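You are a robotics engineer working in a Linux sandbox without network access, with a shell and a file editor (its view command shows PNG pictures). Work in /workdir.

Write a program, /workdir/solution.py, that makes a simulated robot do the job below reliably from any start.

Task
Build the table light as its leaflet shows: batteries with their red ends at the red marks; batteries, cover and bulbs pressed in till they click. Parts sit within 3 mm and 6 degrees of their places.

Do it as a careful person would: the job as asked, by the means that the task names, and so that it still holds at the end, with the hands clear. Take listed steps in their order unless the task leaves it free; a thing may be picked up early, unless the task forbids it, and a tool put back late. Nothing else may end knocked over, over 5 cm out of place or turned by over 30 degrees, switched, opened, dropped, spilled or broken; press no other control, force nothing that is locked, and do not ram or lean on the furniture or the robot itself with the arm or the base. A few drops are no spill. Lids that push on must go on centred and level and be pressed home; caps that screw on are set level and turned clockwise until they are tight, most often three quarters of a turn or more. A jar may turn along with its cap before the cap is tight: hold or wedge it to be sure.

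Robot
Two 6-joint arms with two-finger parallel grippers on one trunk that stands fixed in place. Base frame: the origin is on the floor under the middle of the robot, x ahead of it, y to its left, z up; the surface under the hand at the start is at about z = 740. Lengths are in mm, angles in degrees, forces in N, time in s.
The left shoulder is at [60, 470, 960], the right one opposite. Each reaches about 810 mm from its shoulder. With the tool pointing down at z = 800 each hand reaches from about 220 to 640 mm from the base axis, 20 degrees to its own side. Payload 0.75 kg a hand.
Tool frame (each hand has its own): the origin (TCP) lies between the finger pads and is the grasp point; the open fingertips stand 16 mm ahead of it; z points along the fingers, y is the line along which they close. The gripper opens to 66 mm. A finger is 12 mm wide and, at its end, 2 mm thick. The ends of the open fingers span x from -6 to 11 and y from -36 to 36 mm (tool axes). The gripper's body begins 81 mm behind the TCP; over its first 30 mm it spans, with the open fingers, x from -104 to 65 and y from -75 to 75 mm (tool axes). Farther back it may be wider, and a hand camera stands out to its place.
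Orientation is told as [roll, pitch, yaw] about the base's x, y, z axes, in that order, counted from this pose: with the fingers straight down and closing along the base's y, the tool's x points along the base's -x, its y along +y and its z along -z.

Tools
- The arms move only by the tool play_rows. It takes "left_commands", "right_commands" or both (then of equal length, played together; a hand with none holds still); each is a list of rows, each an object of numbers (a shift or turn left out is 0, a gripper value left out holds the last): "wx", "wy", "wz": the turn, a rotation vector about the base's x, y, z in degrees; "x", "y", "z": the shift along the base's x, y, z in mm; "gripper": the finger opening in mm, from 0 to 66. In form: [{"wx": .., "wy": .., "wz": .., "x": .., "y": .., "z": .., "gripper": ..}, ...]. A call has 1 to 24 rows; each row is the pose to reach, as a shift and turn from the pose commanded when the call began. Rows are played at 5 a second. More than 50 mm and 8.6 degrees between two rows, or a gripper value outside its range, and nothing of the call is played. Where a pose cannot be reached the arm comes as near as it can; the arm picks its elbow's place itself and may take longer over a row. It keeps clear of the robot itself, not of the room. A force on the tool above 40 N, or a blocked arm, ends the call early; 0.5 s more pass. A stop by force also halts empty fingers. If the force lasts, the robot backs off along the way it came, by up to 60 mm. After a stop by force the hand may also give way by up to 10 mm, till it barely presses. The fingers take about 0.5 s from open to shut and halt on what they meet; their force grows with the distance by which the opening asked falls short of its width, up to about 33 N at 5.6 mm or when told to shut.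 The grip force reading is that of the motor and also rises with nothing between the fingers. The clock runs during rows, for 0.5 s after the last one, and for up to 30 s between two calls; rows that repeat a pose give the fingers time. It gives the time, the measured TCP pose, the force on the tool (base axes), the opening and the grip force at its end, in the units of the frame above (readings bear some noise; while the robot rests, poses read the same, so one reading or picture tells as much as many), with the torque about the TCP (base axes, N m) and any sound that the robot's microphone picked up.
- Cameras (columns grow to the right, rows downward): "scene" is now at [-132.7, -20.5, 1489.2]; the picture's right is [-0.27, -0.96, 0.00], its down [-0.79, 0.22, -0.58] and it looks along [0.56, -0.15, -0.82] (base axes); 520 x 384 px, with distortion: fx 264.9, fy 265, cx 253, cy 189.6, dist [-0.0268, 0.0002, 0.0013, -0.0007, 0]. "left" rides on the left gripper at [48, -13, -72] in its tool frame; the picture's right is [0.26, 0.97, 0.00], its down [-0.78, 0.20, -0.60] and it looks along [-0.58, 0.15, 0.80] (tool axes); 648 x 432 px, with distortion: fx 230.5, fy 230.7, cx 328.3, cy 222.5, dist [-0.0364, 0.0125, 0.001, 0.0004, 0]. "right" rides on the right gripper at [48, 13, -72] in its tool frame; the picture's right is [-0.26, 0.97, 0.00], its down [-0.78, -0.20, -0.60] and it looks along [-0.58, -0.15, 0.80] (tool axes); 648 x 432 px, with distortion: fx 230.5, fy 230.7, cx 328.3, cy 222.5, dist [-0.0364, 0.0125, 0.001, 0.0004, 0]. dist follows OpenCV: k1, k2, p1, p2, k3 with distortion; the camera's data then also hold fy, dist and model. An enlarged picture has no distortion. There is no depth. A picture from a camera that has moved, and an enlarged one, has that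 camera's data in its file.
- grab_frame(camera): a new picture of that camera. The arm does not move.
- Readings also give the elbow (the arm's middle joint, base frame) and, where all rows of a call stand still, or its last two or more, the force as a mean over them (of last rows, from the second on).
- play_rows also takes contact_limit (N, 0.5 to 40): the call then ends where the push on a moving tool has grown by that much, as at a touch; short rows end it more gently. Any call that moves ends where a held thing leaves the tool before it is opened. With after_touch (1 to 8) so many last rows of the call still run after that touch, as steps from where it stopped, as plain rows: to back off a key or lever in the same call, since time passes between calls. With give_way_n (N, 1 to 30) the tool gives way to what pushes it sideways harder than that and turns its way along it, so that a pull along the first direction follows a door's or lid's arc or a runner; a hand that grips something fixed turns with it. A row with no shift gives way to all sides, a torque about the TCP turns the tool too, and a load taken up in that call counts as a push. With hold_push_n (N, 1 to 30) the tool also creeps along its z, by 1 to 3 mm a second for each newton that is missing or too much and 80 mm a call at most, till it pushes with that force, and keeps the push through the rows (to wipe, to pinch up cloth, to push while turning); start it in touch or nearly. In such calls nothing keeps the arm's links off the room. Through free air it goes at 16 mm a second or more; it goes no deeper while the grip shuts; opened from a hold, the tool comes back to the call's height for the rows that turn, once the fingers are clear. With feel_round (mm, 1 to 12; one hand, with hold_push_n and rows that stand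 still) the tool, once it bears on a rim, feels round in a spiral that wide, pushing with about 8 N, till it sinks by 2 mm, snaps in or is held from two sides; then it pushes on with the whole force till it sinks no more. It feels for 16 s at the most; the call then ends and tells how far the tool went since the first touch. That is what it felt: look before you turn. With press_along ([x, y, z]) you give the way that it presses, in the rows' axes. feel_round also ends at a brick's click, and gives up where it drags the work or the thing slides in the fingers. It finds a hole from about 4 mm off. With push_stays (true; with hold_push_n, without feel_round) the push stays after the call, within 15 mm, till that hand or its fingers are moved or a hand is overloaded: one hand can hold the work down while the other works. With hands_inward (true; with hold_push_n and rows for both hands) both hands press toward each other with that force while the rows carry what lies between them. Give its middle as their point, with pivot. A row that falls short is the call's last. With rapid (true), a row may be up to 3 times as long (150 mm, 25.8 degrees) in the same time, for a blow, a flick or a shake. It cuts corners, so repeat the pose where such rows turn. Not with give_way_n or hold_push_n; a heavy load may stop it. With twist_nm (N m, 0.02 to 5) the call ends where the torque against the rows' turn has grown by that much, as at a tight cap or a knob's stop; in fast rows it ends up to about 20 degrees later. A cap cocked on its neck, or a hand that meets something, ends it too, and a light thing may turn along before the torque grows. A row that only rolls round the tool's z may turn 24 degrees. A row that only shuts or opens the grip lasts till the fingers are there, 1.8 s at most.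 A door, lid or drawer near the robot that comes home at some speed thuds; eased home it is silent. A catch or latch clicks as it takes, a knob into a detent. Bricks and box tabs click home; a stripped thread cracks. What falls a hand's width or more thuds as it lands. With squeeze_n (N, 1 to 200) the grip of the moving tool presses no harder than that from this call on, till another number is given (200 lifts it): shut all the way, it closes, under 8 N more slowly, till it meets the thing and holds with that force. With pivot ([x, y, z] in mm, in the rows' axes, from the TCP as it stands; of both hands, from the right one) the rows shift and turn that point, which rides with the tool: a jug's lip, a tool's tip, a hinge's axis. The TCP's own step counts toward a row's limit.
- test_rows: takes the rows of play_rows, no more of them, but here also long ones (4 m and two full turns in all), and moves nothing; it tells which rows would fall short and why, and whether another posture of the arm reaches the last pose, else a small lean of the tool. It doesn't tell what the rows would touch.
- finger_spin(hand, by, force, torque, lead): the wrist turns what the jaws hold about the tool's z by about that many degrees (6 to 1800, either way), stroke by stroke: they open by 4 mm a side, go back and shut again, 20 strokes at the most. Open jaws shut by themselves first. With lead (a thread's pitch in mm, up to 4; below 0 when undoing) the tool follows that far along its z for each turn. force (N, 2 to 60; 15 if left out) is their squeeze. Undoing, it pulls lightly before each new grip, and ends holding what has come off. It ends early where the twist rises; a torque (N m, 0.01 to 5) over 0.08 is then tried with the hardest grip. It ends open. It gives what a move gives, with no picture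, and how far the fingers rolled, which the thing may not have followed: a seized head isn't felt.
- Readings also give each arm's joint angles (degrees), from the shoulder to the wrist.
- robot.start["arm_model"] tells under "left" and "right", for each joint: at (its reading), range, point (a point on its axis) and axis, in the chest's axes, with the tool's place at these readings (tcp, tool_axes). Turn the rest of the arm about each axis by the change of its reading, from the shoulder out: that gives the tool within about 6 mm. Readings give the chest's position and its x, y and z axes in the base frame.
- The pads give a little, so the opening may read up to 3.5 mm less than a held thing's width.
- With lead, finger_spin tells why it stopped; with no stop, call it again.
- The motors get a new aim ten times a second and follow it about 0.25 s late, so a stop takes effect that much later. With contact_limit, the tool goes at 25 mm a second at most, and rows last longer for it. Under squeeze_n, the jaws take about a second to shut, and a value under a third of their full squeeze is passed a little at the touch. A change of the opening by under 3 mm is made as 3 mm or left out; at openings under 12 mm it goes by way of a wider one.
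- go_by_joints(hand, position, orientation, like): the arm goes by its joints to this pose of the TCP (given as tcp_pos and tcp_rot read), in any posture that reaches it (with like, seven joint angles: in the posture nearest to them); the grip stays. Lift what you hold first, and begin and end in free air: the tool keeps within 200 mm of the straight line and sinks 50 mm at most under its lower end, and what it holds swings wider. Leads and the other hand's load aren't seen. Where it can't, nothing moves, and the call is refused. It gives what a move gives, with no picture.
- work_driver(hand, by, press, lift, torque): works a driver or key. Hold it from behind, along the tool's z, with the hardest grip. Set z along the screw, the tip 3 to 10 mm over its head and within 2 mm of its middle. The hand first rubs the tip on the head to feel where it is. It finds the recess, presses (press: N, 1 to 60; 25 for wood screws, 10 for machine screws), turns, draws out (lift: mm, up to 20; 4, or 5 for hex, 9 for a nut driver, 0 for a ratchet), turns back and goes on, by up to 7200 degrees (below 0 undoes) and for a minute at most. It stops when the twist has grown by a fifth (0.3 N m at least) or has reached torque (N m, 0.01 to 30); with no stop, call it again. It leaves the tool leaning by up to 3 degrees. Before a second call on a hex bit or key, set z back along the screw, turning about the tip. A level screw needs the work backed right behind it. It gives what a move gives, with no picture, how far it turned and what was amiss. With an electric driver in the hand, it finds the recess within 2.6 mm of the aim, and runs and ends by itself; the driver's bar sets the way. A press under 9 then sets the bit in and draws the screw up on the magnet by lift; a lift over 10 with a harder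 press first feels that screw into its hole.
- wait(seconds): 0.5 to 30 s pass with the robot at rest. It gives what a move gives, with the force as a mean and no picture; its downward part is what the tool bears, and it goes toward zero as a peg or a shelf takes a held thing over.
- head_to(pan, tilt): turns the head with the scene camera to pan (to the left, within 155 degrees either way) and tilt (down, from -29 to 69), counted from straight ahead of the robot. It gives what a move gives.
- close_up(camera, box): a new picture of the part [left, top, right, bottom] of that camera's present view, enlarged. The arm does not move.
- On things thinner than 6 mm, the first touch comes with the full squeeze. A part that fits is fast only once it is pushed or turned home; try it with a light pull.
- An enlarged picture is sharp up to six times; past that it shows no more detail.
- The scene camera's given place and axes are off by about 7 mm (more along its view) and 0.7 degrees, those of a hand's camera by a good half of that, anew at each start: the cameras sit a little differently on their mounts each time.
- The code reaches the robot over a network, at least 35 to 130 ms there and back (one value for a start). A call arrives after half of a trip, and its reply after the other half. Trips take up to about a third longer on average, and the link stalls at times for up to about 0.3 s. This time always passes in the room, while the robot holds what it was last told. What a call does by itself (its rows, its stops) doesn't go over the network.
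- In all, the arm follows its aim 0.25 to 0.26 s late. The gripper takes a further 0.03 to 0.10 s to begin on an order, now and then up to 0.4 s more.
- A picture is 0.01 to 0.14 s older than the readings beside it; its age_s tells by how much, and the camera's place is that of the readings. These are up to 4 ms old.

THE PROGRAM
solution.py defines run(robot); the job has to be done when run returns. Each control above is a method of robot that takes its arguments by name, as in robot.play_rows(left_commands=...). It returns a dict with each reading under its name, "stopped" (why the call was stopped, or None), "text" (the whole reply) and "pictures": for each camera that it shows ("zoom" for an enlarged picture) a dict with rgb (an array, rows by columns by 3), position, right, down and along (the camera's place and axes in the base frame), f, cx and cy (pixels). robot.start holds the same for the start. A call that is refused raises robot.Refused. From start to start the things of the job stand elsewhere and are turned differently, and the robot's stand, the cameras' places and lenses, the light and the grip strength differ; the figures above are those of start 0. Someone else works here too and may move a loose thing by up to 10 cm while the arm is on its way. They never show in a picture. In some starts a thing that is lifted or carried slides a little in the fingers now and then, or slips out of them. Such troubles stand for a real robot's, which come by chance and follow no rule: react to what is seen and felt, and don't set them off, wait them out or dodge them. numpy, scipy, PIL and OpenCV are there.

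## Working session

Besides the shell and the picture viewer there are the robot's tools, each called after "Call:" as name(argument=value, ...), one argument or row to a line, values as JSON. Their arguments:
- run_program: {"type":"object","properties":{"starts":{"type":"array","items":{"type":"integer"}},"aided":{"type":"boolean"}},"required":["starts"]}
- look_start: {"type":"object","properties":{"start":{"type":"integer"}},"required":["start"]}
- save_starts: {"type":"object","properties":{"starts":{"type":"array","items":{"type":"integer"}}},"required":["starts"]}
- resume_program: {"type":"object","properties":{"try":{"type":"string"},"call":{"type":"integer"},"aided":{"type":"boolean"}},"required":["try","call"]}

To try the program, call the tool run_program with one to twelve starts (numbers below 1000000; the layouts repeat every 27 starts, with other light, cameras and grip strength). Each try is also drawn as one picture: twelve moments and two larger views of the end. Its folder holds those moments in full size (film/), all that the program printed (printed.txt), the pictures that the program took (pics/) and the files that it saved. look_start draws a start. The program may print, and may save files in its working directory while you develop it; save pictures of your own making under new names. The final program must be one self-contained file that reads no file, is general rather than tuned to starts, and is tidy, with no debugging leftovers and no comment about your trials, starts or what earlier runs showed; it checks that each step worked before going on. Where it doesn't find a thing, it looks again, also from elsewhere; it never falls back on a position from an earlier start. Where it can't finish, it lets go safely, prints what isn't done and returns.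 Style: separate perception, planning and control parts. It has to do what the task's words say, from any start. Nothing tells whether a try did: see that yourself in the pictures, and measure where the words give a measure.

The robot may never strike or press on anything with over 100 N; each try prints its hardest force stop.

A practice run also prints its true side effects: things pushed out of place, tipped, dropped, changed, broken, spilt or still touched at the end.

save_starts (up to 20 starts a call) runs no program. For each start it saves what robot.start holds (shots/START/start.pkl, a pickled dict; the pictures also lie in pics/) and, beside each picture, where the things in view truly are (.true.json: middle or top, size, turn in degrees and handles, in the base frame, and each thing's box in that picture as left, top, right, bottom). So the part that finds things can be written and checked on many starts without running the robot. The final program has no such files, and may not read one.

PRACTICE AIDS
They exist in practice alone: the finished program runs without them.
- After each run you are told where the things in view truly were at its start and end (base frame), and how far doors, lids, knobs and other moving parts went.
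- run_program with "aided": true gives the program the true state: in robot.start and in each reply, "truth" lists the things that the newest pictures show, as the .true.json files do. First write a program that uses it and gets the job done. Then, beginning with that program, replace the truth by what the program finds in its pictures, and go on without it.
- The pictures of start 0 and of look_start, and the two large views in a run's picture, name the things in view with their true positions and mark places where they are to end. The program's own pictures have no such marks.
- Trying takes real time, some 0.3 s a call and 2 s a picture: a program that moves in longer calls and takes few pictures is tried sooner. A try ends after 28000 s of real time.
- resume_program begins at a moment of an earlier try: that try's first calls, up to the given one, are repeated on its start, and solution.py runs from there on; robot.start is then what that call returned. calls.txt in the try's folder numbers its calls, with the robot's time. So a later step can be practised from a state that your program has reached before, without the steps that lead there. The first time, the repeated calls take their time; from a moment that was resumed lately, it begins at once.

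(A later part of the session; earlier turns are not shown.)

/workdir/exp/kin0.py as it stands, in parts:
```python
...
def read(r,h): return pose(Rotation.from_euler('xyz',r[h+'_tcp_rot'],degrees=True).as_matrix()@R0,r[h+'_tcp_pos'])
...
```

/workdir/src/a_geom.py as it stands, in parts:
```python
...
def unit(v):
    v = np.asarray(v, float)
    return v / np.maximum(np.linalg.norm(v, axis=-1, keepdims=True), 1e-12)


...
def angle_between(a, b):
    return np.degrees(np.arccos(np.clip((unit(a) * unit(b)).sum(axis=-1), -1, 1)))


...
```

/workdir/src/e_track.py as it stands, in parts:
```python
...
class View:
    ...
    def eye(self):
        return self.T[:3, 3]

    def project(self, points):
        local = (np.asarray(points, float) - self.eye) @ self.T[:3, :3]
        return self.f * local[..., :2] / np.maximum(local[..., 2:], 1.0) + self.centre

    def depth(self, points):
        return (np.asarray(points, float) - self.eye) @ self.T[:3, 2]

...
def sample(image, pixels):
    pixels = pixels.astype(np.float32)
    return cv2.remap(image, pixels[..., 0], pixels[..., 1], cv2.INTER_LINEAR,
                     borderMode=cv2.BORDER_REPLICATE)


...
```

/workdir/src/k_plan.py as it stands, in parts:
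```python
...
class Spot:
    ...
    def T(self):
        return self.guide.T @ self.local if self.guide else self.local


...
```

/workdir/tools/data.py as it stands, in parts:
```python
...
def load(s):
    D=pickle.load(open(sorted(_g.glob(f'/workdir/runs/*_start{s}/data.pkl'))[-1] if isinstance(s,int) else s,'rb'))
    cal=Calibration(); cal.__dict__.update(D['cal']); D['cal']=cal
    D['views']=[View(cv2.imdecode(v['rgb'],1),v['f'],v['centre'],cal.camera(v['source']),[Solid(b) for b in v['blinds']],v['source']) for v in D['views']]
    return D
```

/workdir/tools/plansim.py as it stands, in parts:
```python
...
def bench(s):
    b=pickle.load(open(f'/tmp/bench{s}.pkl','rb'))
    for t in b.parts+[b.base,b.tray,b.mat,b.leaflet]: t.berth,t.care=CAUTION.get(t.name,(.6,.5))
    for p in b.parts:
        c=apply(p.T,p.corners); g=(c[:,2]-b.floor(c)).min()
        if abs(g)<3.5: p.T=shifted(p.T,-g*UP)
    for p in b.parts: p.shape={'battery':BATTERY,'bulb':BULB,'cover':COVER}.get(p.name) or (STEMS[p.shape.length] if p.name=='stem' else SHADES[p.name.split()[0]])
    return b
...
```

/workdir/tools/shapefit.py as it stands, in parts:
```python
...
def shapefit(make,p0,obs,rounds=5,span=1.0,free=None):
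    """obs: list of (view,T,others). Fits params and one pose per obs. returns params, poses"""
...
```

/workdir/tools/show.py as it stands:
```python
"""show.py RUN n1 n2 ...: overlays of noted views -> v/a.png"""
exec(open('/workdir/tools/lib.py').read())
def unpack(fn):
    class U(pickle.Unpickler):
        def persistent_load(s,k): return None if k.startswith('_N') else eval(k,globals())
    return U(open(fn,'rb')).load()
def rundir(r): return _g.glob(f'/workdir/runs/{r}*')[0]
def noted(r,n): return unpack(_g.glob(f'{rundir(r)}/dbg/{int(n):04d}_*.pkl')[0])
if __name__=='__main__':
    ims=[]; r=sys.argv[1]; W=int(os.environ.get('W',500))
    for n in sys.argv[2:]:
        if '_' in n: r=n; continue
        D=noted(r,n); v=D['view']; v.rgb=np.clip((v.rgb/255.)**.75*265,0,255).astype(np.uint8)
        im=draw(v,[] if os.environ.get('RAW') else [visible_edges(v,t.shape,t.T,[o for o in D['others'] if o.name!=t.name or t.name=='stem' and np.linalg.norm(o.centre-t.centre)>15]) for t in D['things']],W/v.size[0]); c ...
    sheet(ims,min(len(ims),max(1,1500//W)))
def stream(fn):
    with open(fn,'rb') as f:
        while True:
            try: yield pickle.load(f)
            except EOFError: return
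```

```bash
cd /workdir
grep -v -E ' (held|guide|loose|tour|released) ' runs/024_start8/log.txt | cut -c1-200 | head -130
```

```text
1 c222 0s MOVE part=stem at=[512 294 778] arm=left cost=0.11 to=[270 -40 752] seat=True
5 c225 280s inspect d=[-1.5 0.2 -0.0 0.1 0.2 -0.0] over=-0.72 grip=[0.0 -25 0.0] w=39.00 open=51.00 cost=0.20
10 c230 287s close k=3 off=[-0.3 0.3 0.4]
11 c231 288s grip miss=[0.4 0.1 0.6 0.3 0.3 0.5] width=37.40 f=[-5.5 2.8 1.8] ff=32.80
26 c243 305s close k=5 off=[0.3 0.4 -1.1]
27 c243 305s lined miss=[0.3 0.4 18.9 0.3 0.0 0.0] f=[-1.3 2.0 0.6] q=[58.5 39.4 80.1 30.1 52.3 -79.4]
29 c245 308s enter N=3.00 miss=[-0.2 -0.1 13.0 0.3 0.2 -0.1] f=[-2.0 2.3 1.9] click=0
30 c246 309s down miss=[-0.5 0.1 1.3 0.2 0.1 -0.3] f=[1.2 -1.3 2.2] click=0
31 c247 311s press N=3.00 miss=[-0.8 -0.1 -0.9 0.1 0.2 -0.3] f=[-1.0 1.0 5.4] click=0 w=37.40
35 c249 312s seated off=[-1.0 -1.5 -0.8 -0.9 0.7 -0.0] high=-0.78 f=[-0.9 1.0 -1.9] clicked=False
39 c252 315s stayed off=[-0.5 -0.8 -1.3 -0.3 -0.1 0.0]
41 c252 315s MOVE part=stem at=[250 171 770] arm=left cost=0.22 to=[461 22 752] seat=True
45 c254 322s inspect d=[0.5 -0.6 0.0 -0.1 -0.5 0.0] over=-0.47 grip=[0.0 -25 0.0] w=39.00 open=51.00 cost=0.32
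51 c260 330s close k=4 off=[-0.2 0.1 -0.6]
52 c261 331s grip miss=[-0.9 0.1 -0.9 -0.2 0.2 -0.1] width=37.50 f=[-2.1 0.6 3.0] ff=33.00
67 c273 346s close k=5 off=[0.3 0.2 0.2]
68 c273 346s lined miss=[0.3 0.2 20.2 0.5 0.3 -0.1] f=[-0.4 0.2 -0.1] q=[50.2 44 71.2 -12.3 44.4 27.7]
70 c275 349s enter N=3.00 miss=[-0.5 2.1 10.0 0.2 0.0 -0.0] f=[-0.5 0.3 1.2] click=0
71 c276 350s down miss=[-0.5 1.7 0.2 -0.1 -0.3 -0.3] f=[-0.7 0.4 1.5] click=0
72 c277 352s press N=3.00 miss=[-0.4 1.7 -0.2 -0.1 -0.4 -0.3] f=[-0.8 0.2 7.0] click=0 w=37.50
76 c279 353s seated off=[1.4 -0.4 -0.6 -0.3 -1.2 0.0] high=-0.58 f=[2.0 -1.6 0.4] clicked=False
80 c282 356s stayed off=[0.7 -0.4 -0.7 -0.1 -0.1 0.0]
82 c282 356s MOVE part=stem at=[224 243 780] arm=left cost=0.16 to=[412 9.0 752] seat=True
86 c284 363s inspect d=[0.8 -0.7 -0.1 0.7 -1.2 0.0] over=-0.21 grip=[0.0 -25 0.0] w=39.00 open=51.00 cost=0.33
93 c291 371s close k=5 off=[1.2 -0.2 1.0]
94 c292 372s grip miss=[1.8 -0.9 0.5 0.2 0.8 -0.4] width=37.50 f=[-3.1 2.0 1.5] ff=33.20
106 c301 386s close k=2 off=[-0.2 0.0 0.0]
107 c301 386s lined miss=[-0.2 0.0 20 0.1 -0.1 -0.0] f=[-0.5 -0.7 1.0] q=[59.1 43.9 67.1 -24 60.3 69.7]
109 c303 388s enter N=3.00 miss=[0.2 0.2 12.6 0.1 -0.2 -0.1] f=[2.1 -0.5 1.1] click=0
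110 c304 390s down miss=[0.7 -0.0 0.6 0.1 -0.3 -0.3] f=[0.7 -1.3 1.3] click=0
111 c305 391s press N=3.00 miss=[0.7 0.6 -1.1 0.2 -0.3 0.1] f=[-2.0 3.2 4.8] click=0 w=37.50
115 c307 392s seated off=[1.4 0.9 -0.9 0.2 -0.7 0.0] high=-0.92 f=[-2.2 4.7 -1.8] clicked=False
119 c310 397s stayed off=[1.6 -1.0 -1.8 -0.3 -0.6 0.0]
121 c310 397s MOVE part=stem at=[436 214 766] arm=left cost=1.52 to=[316 -20.0 752] seat=True
125 c312 402s inspect d=[-1.6 0.2 -0.2 -0.1 -0.5 0.2] over=-0.56 grip=[0.0 -57 0.0] w=39.00 open=51.00 cost=1.53
131 c318 409s close k=4 off=[-0.0 -0.2 0.7]
132 c319 410s grip miss=[0.3 -0.5 0.8 0.5 0.2 0.1] width=37.50 f=[-7.5 4.0 1.2] ff=33.30
149 c333 427s close k=7 off=[-0.2 0.3 0.8]
150 c333 427s lined miss=[-0.2 0.3 20.8 0.5 0.7 0.2] f=[-2.8 2.5 -0.9] q=[45.6 36.7 97.8 85.5 47 -122.8]
152 c335 430s enter N=3.00 miss=[-0.8 0.2 12.5 0.6 0.9 0.1] f=[-2.3 2.0 2.5] click=0
153 c336 431s down miss=[-0.6 -2.7 3.8 0.2 0.8 0.2] f=[-3.1 1.8 1.3] click=0
154 c337 432s press N=3.00 miss=[-0.5 -1.9 1.0 0.5 0.5 -0.0] f=[-0.4 0.1 1.3] click=0 w=37.50
155 c338 434s press N=9.00 miss=[-0.3 -1.9 0.1 0.4 0.7 0.1] f=[-0.1 -0.7 8.3] click=0 w=37.50
159 c340 435s seated off=[-0.1 0.3 0.2 2.1 0.6 0.0] high=0.17 f=[0.1 -0.5 -0.6] clicked=False
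163 c343 438s stayed off=[-0.0 -0.2 -0.1 -0.2 -0.2 -0.0]
165 c343 438s MOVE part=stem at=[251 407 798] arm=left cost=0.17 to=[365 -7.0 752] seat=True
169 c345 444s TROUBLE why=stem: not found where it was
170 c345 444s travel goal=[17.0 -22 145 2.0 59 136] room=-12.49 n=1
174 c347 447s search missing={'red shade': 1} doubtful=[('stem', array([249., 413., 788.]), 0.46)]
175 c358 450s base share=0.85 place=[357.6 20.8 -162.9]
200 c375 474s search missing={} doubtful=[('stem', array([251., 407., 798.]), np.float64(0.57))]
204 c378 488s search missing={} doubtful=[('stem', array([251., 407., 798.]), np.float64(0.64))]
205 c378 488s MOVE part=stem at=[251 407 798] arm=left cost=0.17 to=[366 -6.0 752] seat=True
209 c380 497s TROUBLE why=stem: not found where it was
210 c380 497s travel goal=[17.0 -22 145 2.0 59 135] room=-14.56 n=1
214 c382 499s search missing={} doubtful=[('stem', array([245., 409., 788.]), 0.45)]
215 c393 503s base share=0.79 place=[357 21.2 -162.8]
240 c410 528s search missing={} doubtful=[('stem', array([250., 407., 798.]), np.float64(0.61))]
244 c413 543s search missing={} doubtful=[]
245 c413 543s MOVE part=stem at=[250 407 798] arm=left cost=0.17 to=[365 -6.0 752] seat=True
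249 c415 551s inspect d=[-0.1 -0.3 -0.0 0.2 -0.1 0.0] over=-0.31 grip=[0.0 -25 0.0] w=39.00 open=51.00 cost=0.18
255 c421 559s close k=4 off=[0.1 0.7 0.1]
256 c422 560s grip miss=[-0.2 0.6 -1.0 -0.2 -0.0 0.8] width=37.60 f=[1.0 0.2 1.8] ff=33.00
272 c434 574s close k=6 off=[-0.2 -0.0 -1.8]
273 c434 574s lined miss=[-0.2 -0.0 18.2 -1.2 0.8 -0.1] f=[0.2 -2.2 0.7] q=[63.8 42.8 65.5 -22.4 67.6 81.6]
275 c436 577s enter N=3.00 miss=[0.4 1.4 13.2 -1.3 0.7 0.1] f=[-0.4 2.9 -2.2] click=0
276 c437 578s down miss=[1.3 0.7 5.3 -1.6 0.4 -0.5] f=[1.0 -2.0 2.2] click=0
277 c438 580s press N=3.00 miss=[0.9 1.2 2.0 -1.7 0.4 -0.2] f=[1.1 -2.4 2.0] click=0 w=37.60
278 c439 581s press N=9.00 miss=[0.7 1.1 -0.9 -1.6 0.4 -0.2] f=[-1.2 -1.0 8.2] click=0 w=37.60
282 c441 582s seated off=[3.3 1.5 -1.1 -1.4 -1.1 0.0] high=-1.06 f=[4.1 -8.7 -1.9] clicked=False
286 c444 586s stayed off=[0.9 1.0 -1.3 0.8 -0.3 0.0]
288 c444 586s MOVE part=bulb at=[539 341 755] arm=left cost=2.45 to=[268 -35 804] seat=True
292 c446 592s inspect d=[-1.7 -1.6 0.1 -0.2 0.3 1.2] over=2.04 grip=[0.0 45 0.0] w=14.60 open=20.60 cost=2.90
298 c452 600s close k=4 off=[0.7 -1.0 0.9]
299 c453 601s grip miss=[1.3 -1.3 0.8 0.3 0.5 -0.3] width=13.60 f=[-2.2 0.6 3.1] ff=32.80
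318 c469 620s close k=8 off=[0.5 -0.5 2.1]
319 c469 620s lined miss=[0.5 -0.5 12.1 -0.5 0.5 0.0] f=[-0.5 -0.2 3.4] q=[53.8 31 105.2 87 34.3 61.1]
321 c471 622s enter N=3.00 miss=[2.4 -4.9 11.9 -1.5 0.1 0.0] f=[-0.6 1.5 11.9] click=0
322 c472 624s enter N=7.00 miss=[2.7 -5.2 11.8 -1.5 0.2 0.2] f=[-1.0 2.8 16.7] click=0
323 c473 628s enter N=5.00 miss=[2.7 -5.4 11.8 -1.5 0.1 0.0] f=[-2.1 3.0 15.4] click=0
327 c475 629s seated off=[3.3 -6.2 14.4 -4.7 1.1 -0.1] high=14.39 f=[0.0 1.5 -0.1] clicked=False
339 c484 638s close k=5 off=[1.0 -1.6 4.6]
340 c484 638s lined miss=[1.0 -1.6 14.6 -3.3 -0.8 0.5] f=[-0.4 1.3 7.6] q=[55 30.2 104.8 82.1 31.4 65.8]
342 c486 640s enter N=3.00 miss=[1.1 -3.2 14.5 -3.8 -0.6 0.6] f=[-1.4 1.6 13.4] click=0
343 c487 642s enter N=7.00 miss=[1.3 -4.1 14.7 -3.9 -0.8 0.5] f=[-1.6 2.3 17.7] click=0
344 c488 646s enter N=5.00 miss=[0.8 -4.4 14.5 -3.7 -1.2 0.1] f=[-1.1 0.6 14.8] click=0
348 c490 647s seated off=[1.4 -1.5 13.2 -1.4 -1.5 -0.0] high=13.25 f=[1.8 -1.5 1.5] clicked=False
360 c500 656s close k=5 off=[-0.1 -1.0 4.5]
361 c500 656s lined miss=[-0.1 -1.0 14.5 -0.4 0.4 -0.6] f=[-0.7 -0.2 4.2] q=[55.2 30.6 102 72.1 33.1 76.9]
363 c502 659s enter N=3.00 miss=[1.8 -6.4 14.1 -1.9 0.4 -0.5] f=[-2.9 3.2 14.5] click=0
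364 c503 660s enter N=7.00 miss=[2.3 -6.8 14.2 -2.0 0.4 -0.5] f=[-3.0 1.9 18.2] click=0
365 c504 664s enter N=5.00 miss=[2.9 -7.0 14.1 -1.9 0.2 -0.6] f=[-2.0 1.1 15.9] click=0
369 c506 665s seated off=[2.0 -4.0 14.8 2.3 -0.1 0.0] high=14.84 f=[-1.1 2.0 0.8] clicked=False
381 c515 674s close k=5 off=[-0.5 0.3 -1.2]
382 c515 674s lined miss=[-0.5 0.3 8.8 -0.3 -0.1 0.3] f=[-0.1 0.9 3.4] q=[54.4 31.4 104.6 83.5 32.9 65]
384 c517 676s enter N=3.00 miss=[0.1 -0.6 8.7 -1.0 -0.4 0.2] f=[-1.7 3.6 8.7] click=0
385 c518 677s enter N=7.00 miss=[0.4 0.3 8.5 -0.8 -0.1 0.3] f=[-1.2 3.3 12.2] click=0
386 c519 681s enter N=5.00 miss=[0.7 -0.7 8.7 -0.7 0.0 0.2] f=[-1.0 2.5 11.8] click=0
390 c521 682s seated off=[1.7 1.5 7.9 0.8 -1.1 0.0] high=7.88 f=[1.7 -1.1 -1.1] clicked=False
406 c535 696s close k=8 off=[0.6 -0.6 4.0]
407 c535 696s lined miss=[0.6 -0.6 14.0 0.3 0.8 -0.0] f=[-0.6 -0.3 -2.5] q=[53.4 31.8 103.6 84.6 35.9 64.9]
409 c537 698s enter N=3.00 miss=[1.5 -0.4 14.1 0.4 0.8 0.3] f=[-0.1 -0.1 -0.2] click=0
410 c538 699s enter N=7.00 miss=[1.6 0.2 13.6 0.4 0.7 -0.0] f=[0.4 -1.4 2.0] click=0
411 c539 703s enter N=5.00 miss=[2.5 1.3 13.6 0.3 1.0 0.1] f=[-2.1 1.1 2.1] click=0
415 c541 705s seated off=[4.1 0.1 13.6 0.4 0.6 -0.0] high=13.65 f=[-1.1 0.7 0.9] clicked=False
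427 c551 714s close k=5 off=[0.1 -1.9 4.5]
428 c551 714s lined miss=[0.1 -1.9 14.5 -1.8 -0.1 0.3] f=[2.8 -3.4 8.0] q=[54.2 31.1 105.2 87.4 34.1 61.9]
430 c553 717s enter N=3.00 miss=[0.1 -3.5 14.4 -2.6 -0.3 -0.5] f=[-2.1 3.1 15.8] click=0
431 c554 718s enter N=7.00 miss=[0.5 -3.2 14.3 -2.6 -0.2 -0.6] f=[-2.1 1.7 18.8] click=0
432 c555 722s enter N=5.00 miss=[1.0 -3.1 14.3 -2.5 -0.2 -0.2] f=[-2.7 2.6 16.8] click=0
436 c557 723s seated off=[-0.2 -2.6 14.9 -2.9 -0.1 -0.0] high=14.94 f=[1.3 -1.7 -0.9] clicked=False
440 c559 725s TROUBLE why=bulb: it does not go in
453 c569 742s close k=5 off=[2.5 -0.5 4.1]
454 c569 742s lined miss=[2.5 -0.5 14.1 -0.7 -1.1 -0.1] f=[-1.1 2.6 10.3] q=[53.1 38.8 103.8 -61.4 58.4 -47.1]
456 c571 744s enter N=3.00 miss=[3.4 -1.3 13.5 -0.9 -1.9 0.1] f=[-2.3 2.2 19.3] click=0
457 c572 746s enter N=7.00 miss=[3.5 -1.2 13.5 -0.9 -2.0 -0.0] f=[-2.1 2.1 22.2] click=0
458 c573 750s enter N=5.00 miss=[3.4 -1.2 13.4 -0.7 -2.0 -0.2] f=[-0.8 0.9 19.7] click=0
462 c575 751s seated off=[4.2 -1.6 14.4 0.3 -3.7 -0.0] high=14.44 f=[2.2 -3.6 -2.2] clicked=False
478 c588 763s close k=8 off=[1.5 -1.1 3.8]
479 c588 763s lined miss=[1.5 -1.1 13.8 -1.3 -1.5 -1.0] f=[1.1 -3.7 12.6] q=[53.1 37.9 105.9 -63.9 56.2 -44.4]
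481 c590 766s enter N=3.00 miss=[1.6 -1.0 13.9 -1.4 -2.0 -1.1] f=[-1.1 -1.8 20.9] click=0
482 c591 767s enter N=7.00 miss=[1.7 -0.9 13.9 -1.2 -2.0 -1.3] f=[-0.8 0.6 24] click=0
483 c592 771s enter N=5.00 miss=[2.0 -0.8 13.8 -1.3 -2.1 -1.2] f=[-1.2 -0.1 23.7] click=0
487 c594 772s seated off=[2.9 -0.9 14.8 -0.9 -4.6 -0.0] high=14.80 f=[1.4 -2.2 -0.5] clicked=False
499 c603 780s close k=5 off=[2.3 -1.6 4.3]
500 c603 780s lined miss=[2.3 -1.6 14.3 -1.1 -0.4 -0.9] f=[3.5 -5.2 8.4] q=[52.8 37.7 106.2 -64.6 55.4 -45.3]
502 c605 783s enter N=3.00 miss=[2.5 -1.4 14.4 -1.4 -1.2 -0.7] f=[-1.2 -1.0 17.5] click=0
503 c606 784s enter N=7.00 miss=[2.6 -1.4 14.3 -1.3 -1.2 -0.7] f=[-0.6 -0.9 22.6] click=0
504 c607 788s enter N=5.00 miss=[2.7 -1.3 14.3 -1.4 -1.3 -0.8] f=[-0.4 0.1 19.1] click=0
508 c609 789s seated off=[4.8 -1.0 14.9 -1.1 -2.6 -0.0] high=14.92 f=[-0.2 0.3 0.7] clicked=False
```

View /workdir/runs/024_start8/film.png

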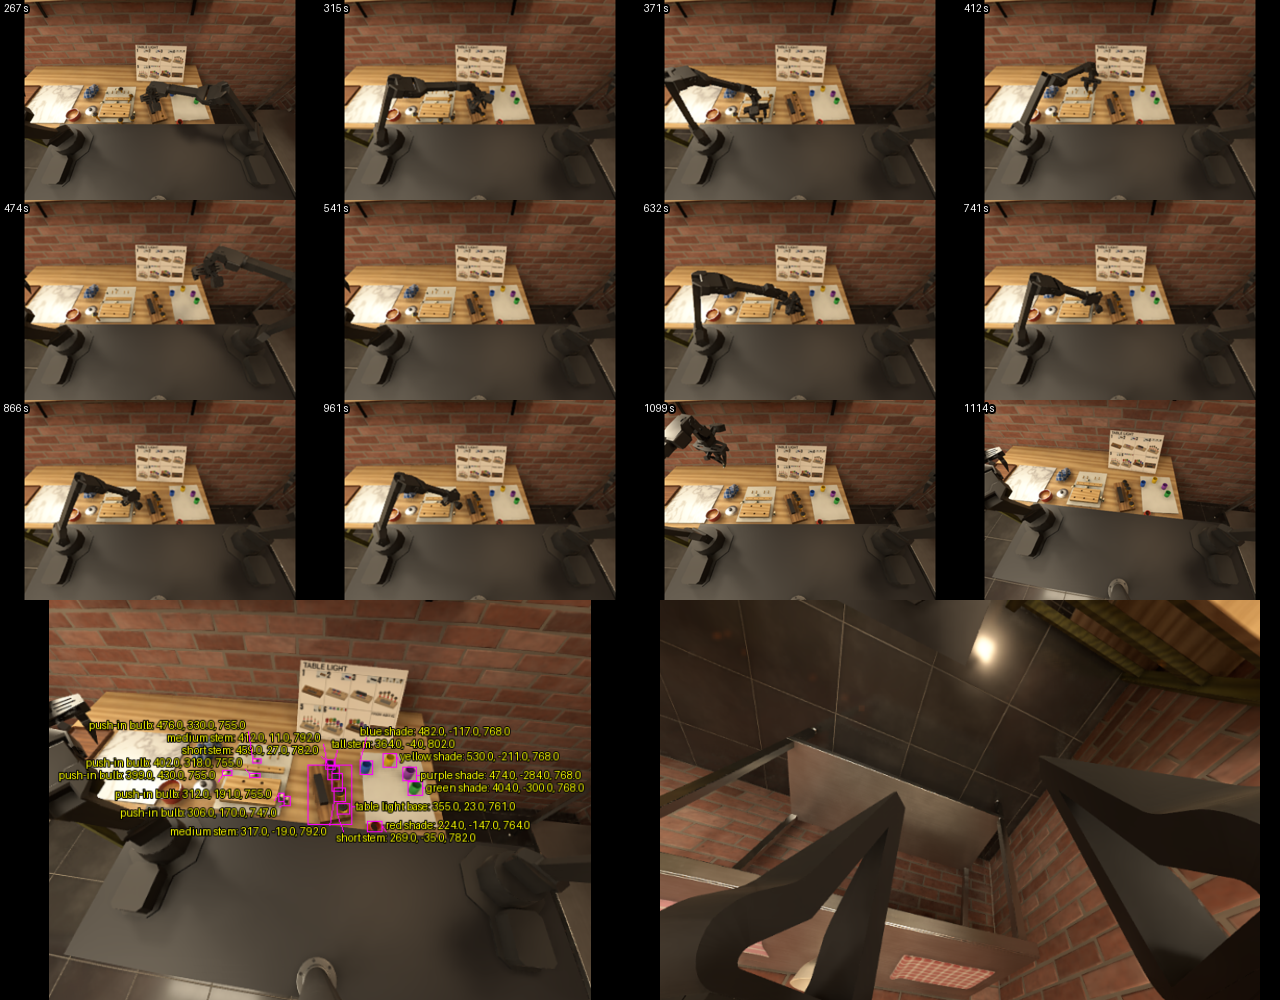

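```bash
cd /workdir; grep -E ' (held|guide|loose) ' runs/024_start8/log.txt | awk '$1>160 && $1<330' | cut -c1-150 | tail -32; W=750 python3 tools/show.py 024 300 304 308 168
```

```text
161 c343 438s guide share=0.83 n=23 d=[0.5 -1.2 0.2 0.0 -0.0 -0.0]
162 c343 438s loose share=0.93 n=151 like=0.88
168 c345 444s loose share=0.89 n=200 like=0.27
208 c380 497s loose share=0.88 n=200 like=0.25
248 c415 551s loose share=0.88 n=202 like=0.54
258 c424 562s held share=0.82 n=182 d=[-0.8 -0.3 0.6 0.1 -0.0 -0.2] w=37.60
261 c426 567s held share=0.81 n=183 d=[-0.5 0.1 0.6 -0.4 -1.0 0.2] w=37.60
262 c426 567s guide share=0.83 n=199 d=[-2.0 0.1 1.5 -0.2 -0.3 -0.3]
264 c428 568s held share=0.80 n=181 d=[0.2 -0.1 -0.2 0.2 0.7 -0.0] w=37.60
265 c428 568s guide share=0.76 n=185 d=[0.0 -0.4 1.5 -0.2 -0.2 0.1]
280 c441 582s held share=0.79 n=164 d=[-0.3 0.1 0.3 -0.1 -1.0 0.1] w=37.60
281 c441 582s guide share=0.73 n=106 d=[-0.6 0.4 1.6 0.0 0.1 0.1]
284 c444 586s guide share=0.89 n=169 d=[0.8 0.1 1.6 -0.4 -0.0 -0.1]
285 c444 586s loose share=0.72 n=184 like=0.48
291 c446 592s loose share=0.96 n=114 like=0.68
301 c455 603s held share=0.82 n=51 d=[0.2 -0.5 -0.4 -0.3 -2.9 -1.0] w=13.60
304 c457 608s held share=0.88 n=48 d=[0.7 -0.3 -1.4 0.5 1.2 -0.3] w=13.60
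305 c457 608s guide share=0.88 n=51 d=[-0.8 0.3 -1.4 -1.2 -0.2 0.0]
307 c459 610s held share=0.80 n=56 d=[-0.2 -0.1 0.0 0.5 -3.3 0.2] w=13.60
308 c459 610s guide share=0.88 n=26 d=[0.3 0.5 0.2 0.0 -0.0 0.0]
325 c475 629s held share=0.91 n=56 d=[0.7 -0.1 -0.9 0.3 3.8 0.0] w=13.60
326 c475 629s guide share=0.89 n=37 d=[-0.4 -1.2 -0.6 -0.5 -0.6 0.0]
329 c477 631s held share=1.00 n=55 d=[0.1 -0.1 -0.3 0.1 0.2 -0.0] w=13.60Traceback (most recent call last):
  File "/workdir/tools/show.py", line 13, in <module>
    D=noted(r,n); v=D['view']; v.rgb=np.clip((v.rgb/255.)**.75*265,0,255).astype(np.uint8)
  File "/workdir/tools/show.py", line 8, in noted
    def noted(r,n): return unpack(_g.glob(f'{rundir(r)}/dbg/{int(n):04d}_*.pkl')[0])
                                  ~~~~~~~~~~~~~~~~~~~~~~~~~~~~~~~~~~~~~~~~~~~~~~^^^
IndexError: list index out of range
```

```bash
cd /workdir; W=750 python3 tools/show.py 024 301 305 291 168
```

```text
(no output)
```

View /workdir/v/a.png

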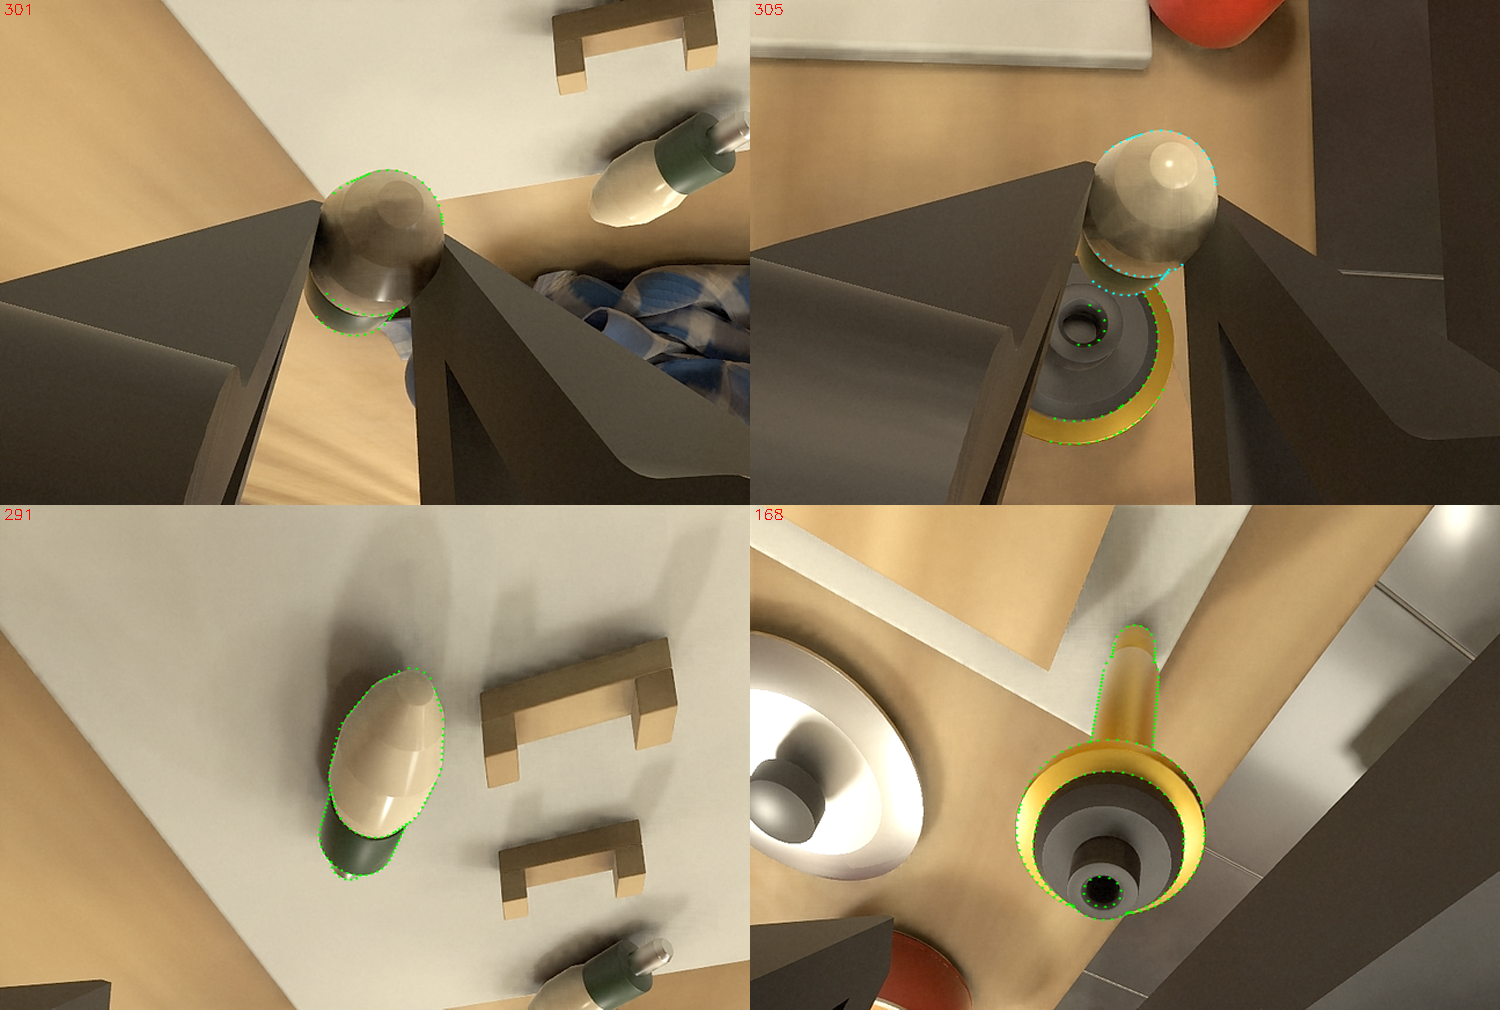

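```bash
cd /workdir; python3 - <<'E'
import json,glob
seen={}
for f in sorted(glob.glob('shots/*/pics/*.true.json')):
    d=json.load(open(f)); d=d if isinstance(d,list) else d.get('things',d)
    for t in d:
        n=t.get('name') or t.get('what'); seen.setdefault(n,[]).append(t)
for n in seen:
    if any(k in n for k in('bulb','stem','shade','batt','base')):
        from collections import Counter
        print(n,Counter((tuple(t.get('size',())),round((t.get('middle') or t.get('top'))[2])) for t in seen[n]).most_common(6))
print(seen['push-in bulb'][0])
E
cat tools/shapefit.py; awk '$1>520' runs/024_start8/log.txt | grep -E ' (lined|enter|down|press|seated|MOVE|TROUBLE|inspect|grip|base) ' | cut -c1-170 | grep -v 'N=[57]' | tail -62
```

```text
exec(open('/workdir/tools/show.py').read().replace("if __name__=='__main__':","if 0:"))
from scipy.optimize import least_squares
def shapefit(make,p0,obs,rounds=5,span=1.0,free=None):
    """obs: list of (view,T,others). Fits params and one pose per obs. returns params, poses"""
    p=np.array(p0,float); Ts=[T for _,T,_ in obs]
    for it in range(rounds):
        sp=max(span*(2 if it<2 else 1),.5); sh=make(*p); rowsets=[]; A=[];b=[]
        for k,(v,_,oth) in enumerate(obs):
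            T=Ts[k]; rows=visible_edges(v,sh,T,oth); c=apply(T,np.zeros(3))
            J,off,mer=edge_terms(v,rows,sp,c); px,nrm=edge_pixels(v,rows); spx=max(2.,sp*v.scale(c)); Jp=[]
            for i in range(len(p)):
                d=p.copy(); d[i]+=.1; r2=visible_edges(v,make(*d),T,oth); p2,n2=edge_pixels(v,r2)
                cost=np.linalg.norm(rows[:,None,:3]-r2[None,:,:3],axis=2)+3*np.linalg.norm(rows[:,None,6:]-r2[None,:,6:],axis=2); j=cost.argmin(1)
                m=((p2[j]-px)*(nrm+n2[j])/2).sum(1)/.1/spx; m[np.abs(m*spx/v.scale(c))>2.5]=0; Jp.append(m)
            row=np.zeros((len(off),len(p)+6*len(obs))); row[:,:len(p)]=np.array(Jp).T; row[:,len(p)+6*k:len(p)+6*k+6]=J
            w=np.sqrt(mer/(1+(off/.4)**2)**2); A.append(row*w[:,None]); b.append(off*w)
        A=np.vstack(A); b=np.concatenate(b); x=np.linalg.solve(A.T@A+np.diag([.05]*len(p)+[.002]*6*len(obs)),A.T@b)
        p+=x[:len(p)]
        for k in range(len(obs)): Ts[k]=twist_pose(x[len(p)+6*k:][:6],Ts[k][:3,3])@Ts[k]
    return p,Ts
525 c622 802s lined miss=[-0.2 -0.5 9.4 -0.3 0.3 -0.4] f=[-1.0 0.7 2.0] q=[53.2 38.2 106.3 -63.7 55.5 -46.2]
527 c624 804s enter N=3.00 miss=[0.3 -0.5 6.6 -0.0 0.1 -0.5] f=[-5.8 4.0 9.2] click=0
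533 c628 811s seated off=[-0.9 -0.2 6.8 1.4 -1.7 -0.0] high=6.83 f=[-0.1 0.2 1.1] clicked=False
546 c637 819s lined miss=[2.4 -0.3 14.0 -1.3 -1.1 -0.1] f=[2.2 -1.5 5.5] q=[52.8 37.4 107.2 -65.7 55 -44.2]
548 c639 822s enter N=3.00 miss=[4.0 -0.8 13.7 -1.6 -1.9 -0.1] f=[-1.6 1.6 17.9] click=0
554 c643 828s seated off=[3.9 0.6 14.6 -0.8 -3.5 -0.0] high=14.60 f=[2.1 -2.0 -1.6] clicked=False
567 c652 837s lined miss=[1.7 -1.7 14.3 -0.3 -0.7 -2.0] f=[2.1 -5.6 6.5] q=[53.1 37.5 107.2 -66.5 54.6 -44.7]
569 c654 840s enter N=3.00 miss=[3.0 -1.7 14.3 -0.7 -1.4 -1.8] f=[-2.8 -1.4 18.0] click=0
575 c658 846s seated off=[4.0 -2.6 14.6 -0.6 -1.8 -0.0] high=14.63 f=[0.4 0.0 0.8] clicked=False
579 c660 848s TROUBLE why=bulb: it does not go in
597 c673 861s lined miss=[-0.3 -1.2 13.0 0.4 0.6 0.0] f=[-3.5 1.7 -1.3] q=[49 41.2 98.9 -51.4 67.5 -44.4]
599 c675 864s enter N=3.00 miss=[-0.3 -1.2 6.1 0.3 -0.3 0.9] f=[-6.8 5.0 13.8] click=0
605 c679 871s seated off=[-2.1 -1.3 7.1 2.1 -1.6 -0.0] high=7.12 f=[-1.6 0.1 2.3] clicked=False
622 c692 883s lined miss=[2.0 -0.3 13.4 -1.3 -1.4 -0.6] f=[1.9 -2.5 13.8] q=[48.4 39.9 100.3 -51.9 65.1 -42.8]
624 c694 886s enter N=3.00 miss=[2.6 0.1 13.0 -1.0 -2.0 -0.6] f=[-5.3 3.1 26.1] click=0
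630 c698 892s seated off=[1.7 0.0 12.6 -4.1 1.5 0.0] high=12.65 f=[-0.2 -0.1 -0.3] clicked=False
647 c711 904s lined miss=[1.3 -0.2 12.7 -0.4 -2.5 -0.8] f=[1.5 -3.4 10.6] q=[49.6 42.1 99.9 -55.1 67.7 -40.2]
649 c713 907s enter N=3.00 miss=[1.8 -0.3 12.5 -0.6 -3.5 -0.5] f=[-1.3 -0.2 23.4] click=0
655 c717 914s seated off=[1.8 0.5 12.3 -2.2 -2.0 0.0] high=12.33 f=[-0.7 1.2 0.2] clicked=False
665 c723 919s lined miss=[-0.2 0.1 9.2 -0.3 0.3 0.0] f=[-0.9 0.5 2.0] q=[49.5 42.8 98.4 -52.7 68.5 -43.4]
667 c725 921s enter N=3.00 miss=[-0.2 0.2 4.9 -0.3 0.2 -0.1] f=[-1.6 1.2 5.2] click=0
673 c729 928s seated off=[-1.3 -0.6 4.9 0.8 0.6 -0.0] high=4.90 f=[-2.0 1.7 0.4] clicked=False
690 c742 940s lined miss=[1.7 0.1 12.8 -0.8 -1.7 -0.3] f=[1.1 -3.3 12.2] q=[49.5 41.9 100.1 -54.8 67.4 -41.2]
692 c744 943s enter N=3.00 miss=[2.1 0.0 12.7 -0.6 -2.2 -0.3] f=[-3.0 1.3 20.7] click=0
698 c748 949s seated off=[1.1 0.7 12.2 -1.0 -0.1 0.0] high=12.24 f=[-0.1 1.0 1.0] clicked=False
715 c761 962s lined miss=[1.8 -0.0 12.8 -0.8 -1.8 1.0] f=[-3.9 6.6 13.0] q=[49.5 42.4 99 -54.4 68 -39.4]
717 c763 964s enter N=3.00 miss=[2.3 -0.5 12.4 -0.5 -2.5 1.1] f=[-6.6 6.7 24.7] click=0
723 c767 971s seated off=[3.0 -2.4 12.8 0.8 -1.7 0.0] high=12.79 f=[-1.4 2.1 1.0] clicked=False
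727 c769 972s TROUBLE why=bulb: it does not go in
741 c786 995s MOVE part=bulb at=[506 419 755] arm=left cost=1.05 to=[459 22 804] seat=True
745 c788 1002s inspect d=[0.9 -0.2 -0.1 -0.4 0.6 -1.1] over=1.93 grip=[0.0 -55 0.0] w=14.60 open=26.60 cost=1.11
752 c795 1011s grip miss=[-0.0 -0.4 0.3 -0.4 0.5 -0.5] width=13.60 f=[-7.5 -0.7 1.8] ff=33.10
770 c809 1028s lined miss=[0.7 -0.1 10.0 -1.0 -0.1 0.4] f=[-0.2 1.7 -0.5] q=[32 46.7 74.9 66.8 56 -108.6]
772 c811 1030s enter N=3.00 miss=[1.7 -1.7 9.7 -1.5 -0.3 0.4] f=[-3.4 2.2 5.4] click=0
778 c815 1037s seated off=[2.0 -2.9 10.0 -1.0 -0.5 0.0] high=10.04 f=[-6.0 3.5 0.4] clicked=False
795 c828 1050s lined miss=[0.2 0.4 10.2 -0.6 0.5 0.1] f=[-1.3 1.0 1.5] q=[31.8 47.1 74.1 66.4 57.1 -107.6]
797 c830 1052s enter N=3.00 miss=[0.8 -1.6 9.2 -1.3 0.4 0.0] f=[-5.2 2.9 8.0] click=0
803 c834 1059s seated off=[1.1 -0.4 9.4 -1.6 1.3 -0.0] high=9.38 f=[1.6 -0.9 -0.6] clicked=False
816 c843 1067s lined miss=[0.2 -0.0 11.1 -0.0 0.3 -0.2] f=[-7.3 5.1 1.9] q=[31.9 47.2 73.6 66.2 57.5 -107.4]
818 c845 1069s enter N=3.00 miss=[0.4 -2.2 9.0 -0.6 0.1 -0.3] f=[-5.8 4.0 7.8] click=0
824 c849 1076s seated off=[0.4 -1.9 9.1 -0.7 -0.0 0.0] high=9.14 f=[1.5 -0.1 1.5] clicked=False
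834 c856 1082s lined miss=[0.2 -0.5 9.3 0.0 0.3 0.1] f=[-6.2 3.1 2.5] q=[31.6 47.6 73.5 66.7 58.1 -107.5]
836 c858 1085s enter N=3.00 miss=[1.7 -2.4 9.0 -0.7 -0.0 -0.0] f=[-3.2 1.8 6.9] click=0
842 c862 1091s seated off=[3.4 2.3 10.2 -1.2 0.9 -0.0] high=10.17 f=[-4.6 3.1 0.5] clicked=False
846 c864 1093s TROUBLE why=stem: not found where it was
847 c875 1098s base share=0.11 place=[354.2 27.3 172.4]
848 c885 1101s base share=0.18 place=[354.4 31.4 170.4]
849 c895 1103s base share=0.16 place=[354.1 29.5 173.1]Traceback (most recent call last):
  File "<stdin>", line 10, in <module>
    self.update(iterable, **kwds)
    ~~~~~~~~~~~^^^^^^^^^^^^^^^^^^
    _count_elements(self, iterable)
    ~~~~~~~~~~~~~~~^^^^^^^^^^^^^^^^
  File "<stdin>", line 10, in <genexpr>
TypeError: 'NoneType' object is not subscriptable
```

```bash
cd /workdir; python3 - <<'E'
import json,glob
from collections import Counter
seen={}
for f in sorted(glob.glob('shots/*/pics/*.true.json')):
    d=json.load(open(f)); d=d if isinstance(d,list) else d.get('things',d)
    for t in d:
        n=t.get('name') or t.get('what'); seen.setdefault(n,[]).append(t)
print(seen['push-in bulb'][0])
for n in seen:
    if any(k in n for k in('bulb','stem','red shade','batt','base')):
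        ks=[k for k in seen[n][0] if 'size' in k]; km=[k for k in seen[n][0] if 'mid' in k]
        print(n,Counter((str(t.get(ks[0])),round(t[km[0]][2],1)) for t in seen[n]).most_common(4))
E
W=750 python3 tools/show.py 024 847 845 768 744
```

```text
{'name': 'push-in bulb', 'centre': [588.0, 189.0, 755.0], 'size': [15.0, 15.0, 39.0], 'yaw': -18.0, 'tilt': 86, 'foot_top_z': [745.0, 765.0], 'box': [393, 274, 406, 287]}Traceback (most recent call last):
  File "<stdin>", line 12, in <module>
    self.update(iterable, **kwds)
    ~~~~~~~~~~~^^^^^^^^^^^^^^^^^^
    _count_elements(self, iterable)
    ~~~~~~~~~~~~~~~^^^^^^^^^^^^^^^^
  File "<stdin>", line 12, in <genexpr>
IndexError: list index out of range
Traceback (most recent call last):
  File "/workdir/tools/show.py", line 13, in <module>
    D=noted(r,n); v=D['view']; v.rgb=np.clip((v.rgb/255.)**.75*265,0,255).astype(np.uint8)
  File "/workdir/tools/show.py", line 8, in noted
    def noted(r,n): return unpack(_g.glob(f'{rundir(r)}/dbg/{int(n):04d}_*.pkl')[0])
                                  ~~~~~~~~~~~~~~~~~~~~~~~~~~~~~~~~~~~~~~~~~~~~~~^^^
IndexError: list index out of range
```

```bash
cd /workdir; ls runs/024_start8/dbg | awk -F_ '$1>735' | tr '\n' ' '; grep -E ' (held|guide) ' runs/024_start8/log.txt | awk '$1>750' | cut -c1-120 | head -12;  W=750 python3 tools/show.py 024 744 761 845 847
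```

```text
0744_loose.pkl 0754_held.pkl 0757_held.pkl 0758_guide.pkl 0760_held.pkl 0761_guide.pkl 0776_held.pkl 0777_guide.pkl 0780_held.pkl 0781_guide.pkl 0783_held.pkl 0784_guide.pkl 0801_held.pkl 0802_guide.pkl 0805_held.pkl 0806_guide.pkl 0808_held.pkl 0809_guide.pkl 0822_held.pkl 0823_guide.pkl 0826_held.pkl 0827_guide.pkl 0829_held.pkl 0830_guide.pkl 0840_held.pkl 0841_guide.pkl 0844_held.pkl 0845_guide.pkl 0847_base.pkl 0848_base.pkl 0849_base.pkl calls.pkl data.pkl state_222.pkl state_252.pkl state_282.pkl state_310.pkl state_343.pkl state_378.pkl state_413.pkl state_444.pkl state_786.pkl 754 c797 1013s held share=0.96 n=74 d=[0.8 0.0 -1.4 0.1 0.3 -0.1] w=13.60
757 c800 1019s held share=0.95 n=75 d=[0.1 -0.1 -0.2 -0.3 -1.9 0.2] w=13.60
758 c800 1019s guide share=0.79 n=136 d=[1.0 1.0 0.3 -0.2 -0.1 -0.0]
760 c802 1020s held share=0.99 n=73 d=[0.3 -0.1 -0.7 -0.0 -0.7 0.0] w=13.60
761 c802 1020s guide share=0.81 n=143 d=[-0.2 0.2 0.2 -0.1 -0.1 0.0]
776 c815 1037s held share=0.92 n=75 d=[-0.1 0.0 0.3 0.0 0.5 -0.0] w=13.60
777 c815 1037s guide share=0.85 n=148 d=[-0.1 -0.2 0.4 -0.2 -0.0 0.0]
780 c817 1039s held share=0.97 n=75 d=[-0.2 0.1 0.5 -0.2 0.2 0.1] w=13.60
781 c817 1039s guide share=0.84 n=134 d=[0.3 -0.1 0.3 -0.4 0.0 -0.0]
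783 c819 1040s held share=0.96 n=75 d=[0.2 -0.1 -0.6 0.1 -0.5 -0.0] w=13.60
784 c819 1040s guide share=0.82 n=146 d=[-0.0 0.3 0.4 -0.3 -0.0 -0.0]
801 c834 1059s held share=0.93 n=75 d=[0.0 0.0 -0.1 0.0 0.3 -0.0] w=13.60
```

View /workdir/v/a.png

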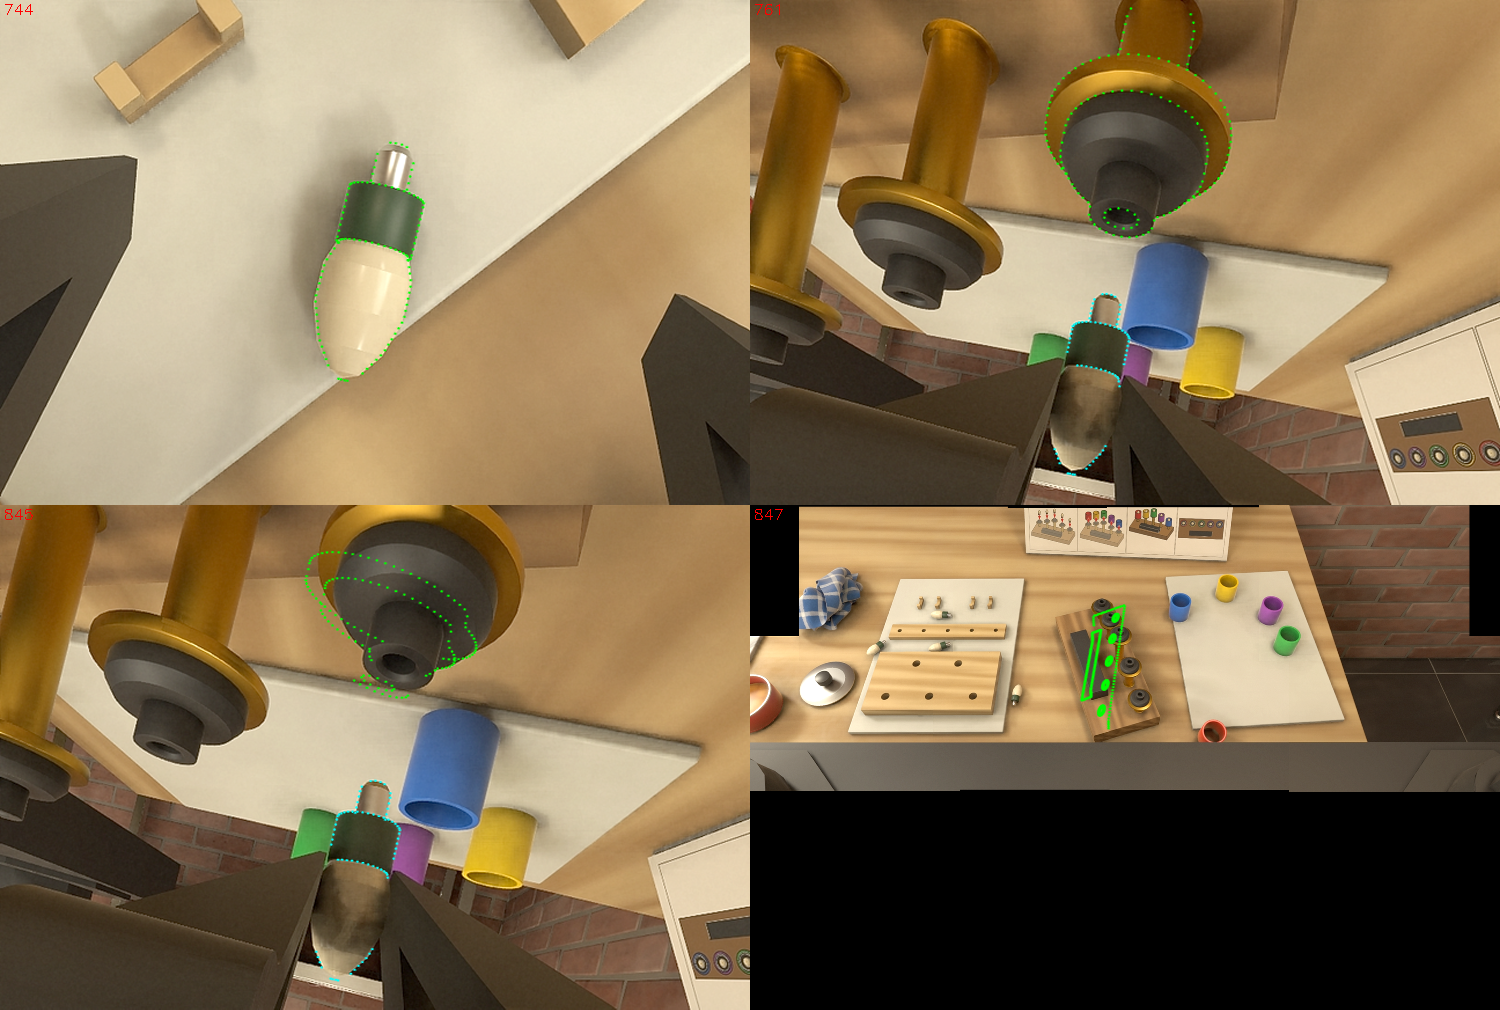

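```bash
cd /workdir; cat > /tmp/t11.py <<'E'
exec(open('/workdir/tools/shapefit.py').read())
np.set_printoptions(precision=2,suppress=True,linewidth=200)
for n in (222,444,786):
    b=unpack(f'runs/024_start8/dbg/state_{n}.pkl'); R=b.scout.bench.base.T[:3,:3]; print(n,'non-orthonormality',np.abs(R.T@R-np.eye(3)).max())
R=noted('024',845)['things'][0].T[:3,:3]; print('845',np.abs(R.T@R-np.eye(3)).max())
D=noted('024',744); v=D['view']; t=D['things'][0]
# rectified picture in the bulb's plane
ax=t.T[:3,2]; side=unit(np.cross(ax,v.eye-t.centre))
zz,rr=np.meshgrid(np.arange(-3,42,1/30),np.arange(-10,10,1/30))
P=t.T[:3,3]+zz[...,None]*ax+rr[...,None]*side
im=sample(v.rgb,v.project(P)); im=np.ascontiguousarray(im[...,::-1])
for z in range(0,41,5): cv2.line(im,(int((z+3)*30),0),(int((z+3)*30),14),(0,0,255),1)
for r in (-7.5,-6.5,-3,3,6.5,7.5): 
    for x in range(0,1350,30): cv2.circle(im,(x,int((r+10)*30)),1,(255,0,0),-1)
cv2.imwrite('v/a.png',im); print(v.depth(t.centre),angle_between(ax,v.eye-t.centre),t.centre)
E
python3 /tmp/t11.py
```

```text
222 non-orthonormality 1.1102230246251565e-16
444 non-orthonormality 6.052935930256353e-10
786 non-orthonormality 0.0003172887274325298
845 0.6347082438310157
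142.94386298452383 81.60417997477067 [506.83 418.51 758.89]
```

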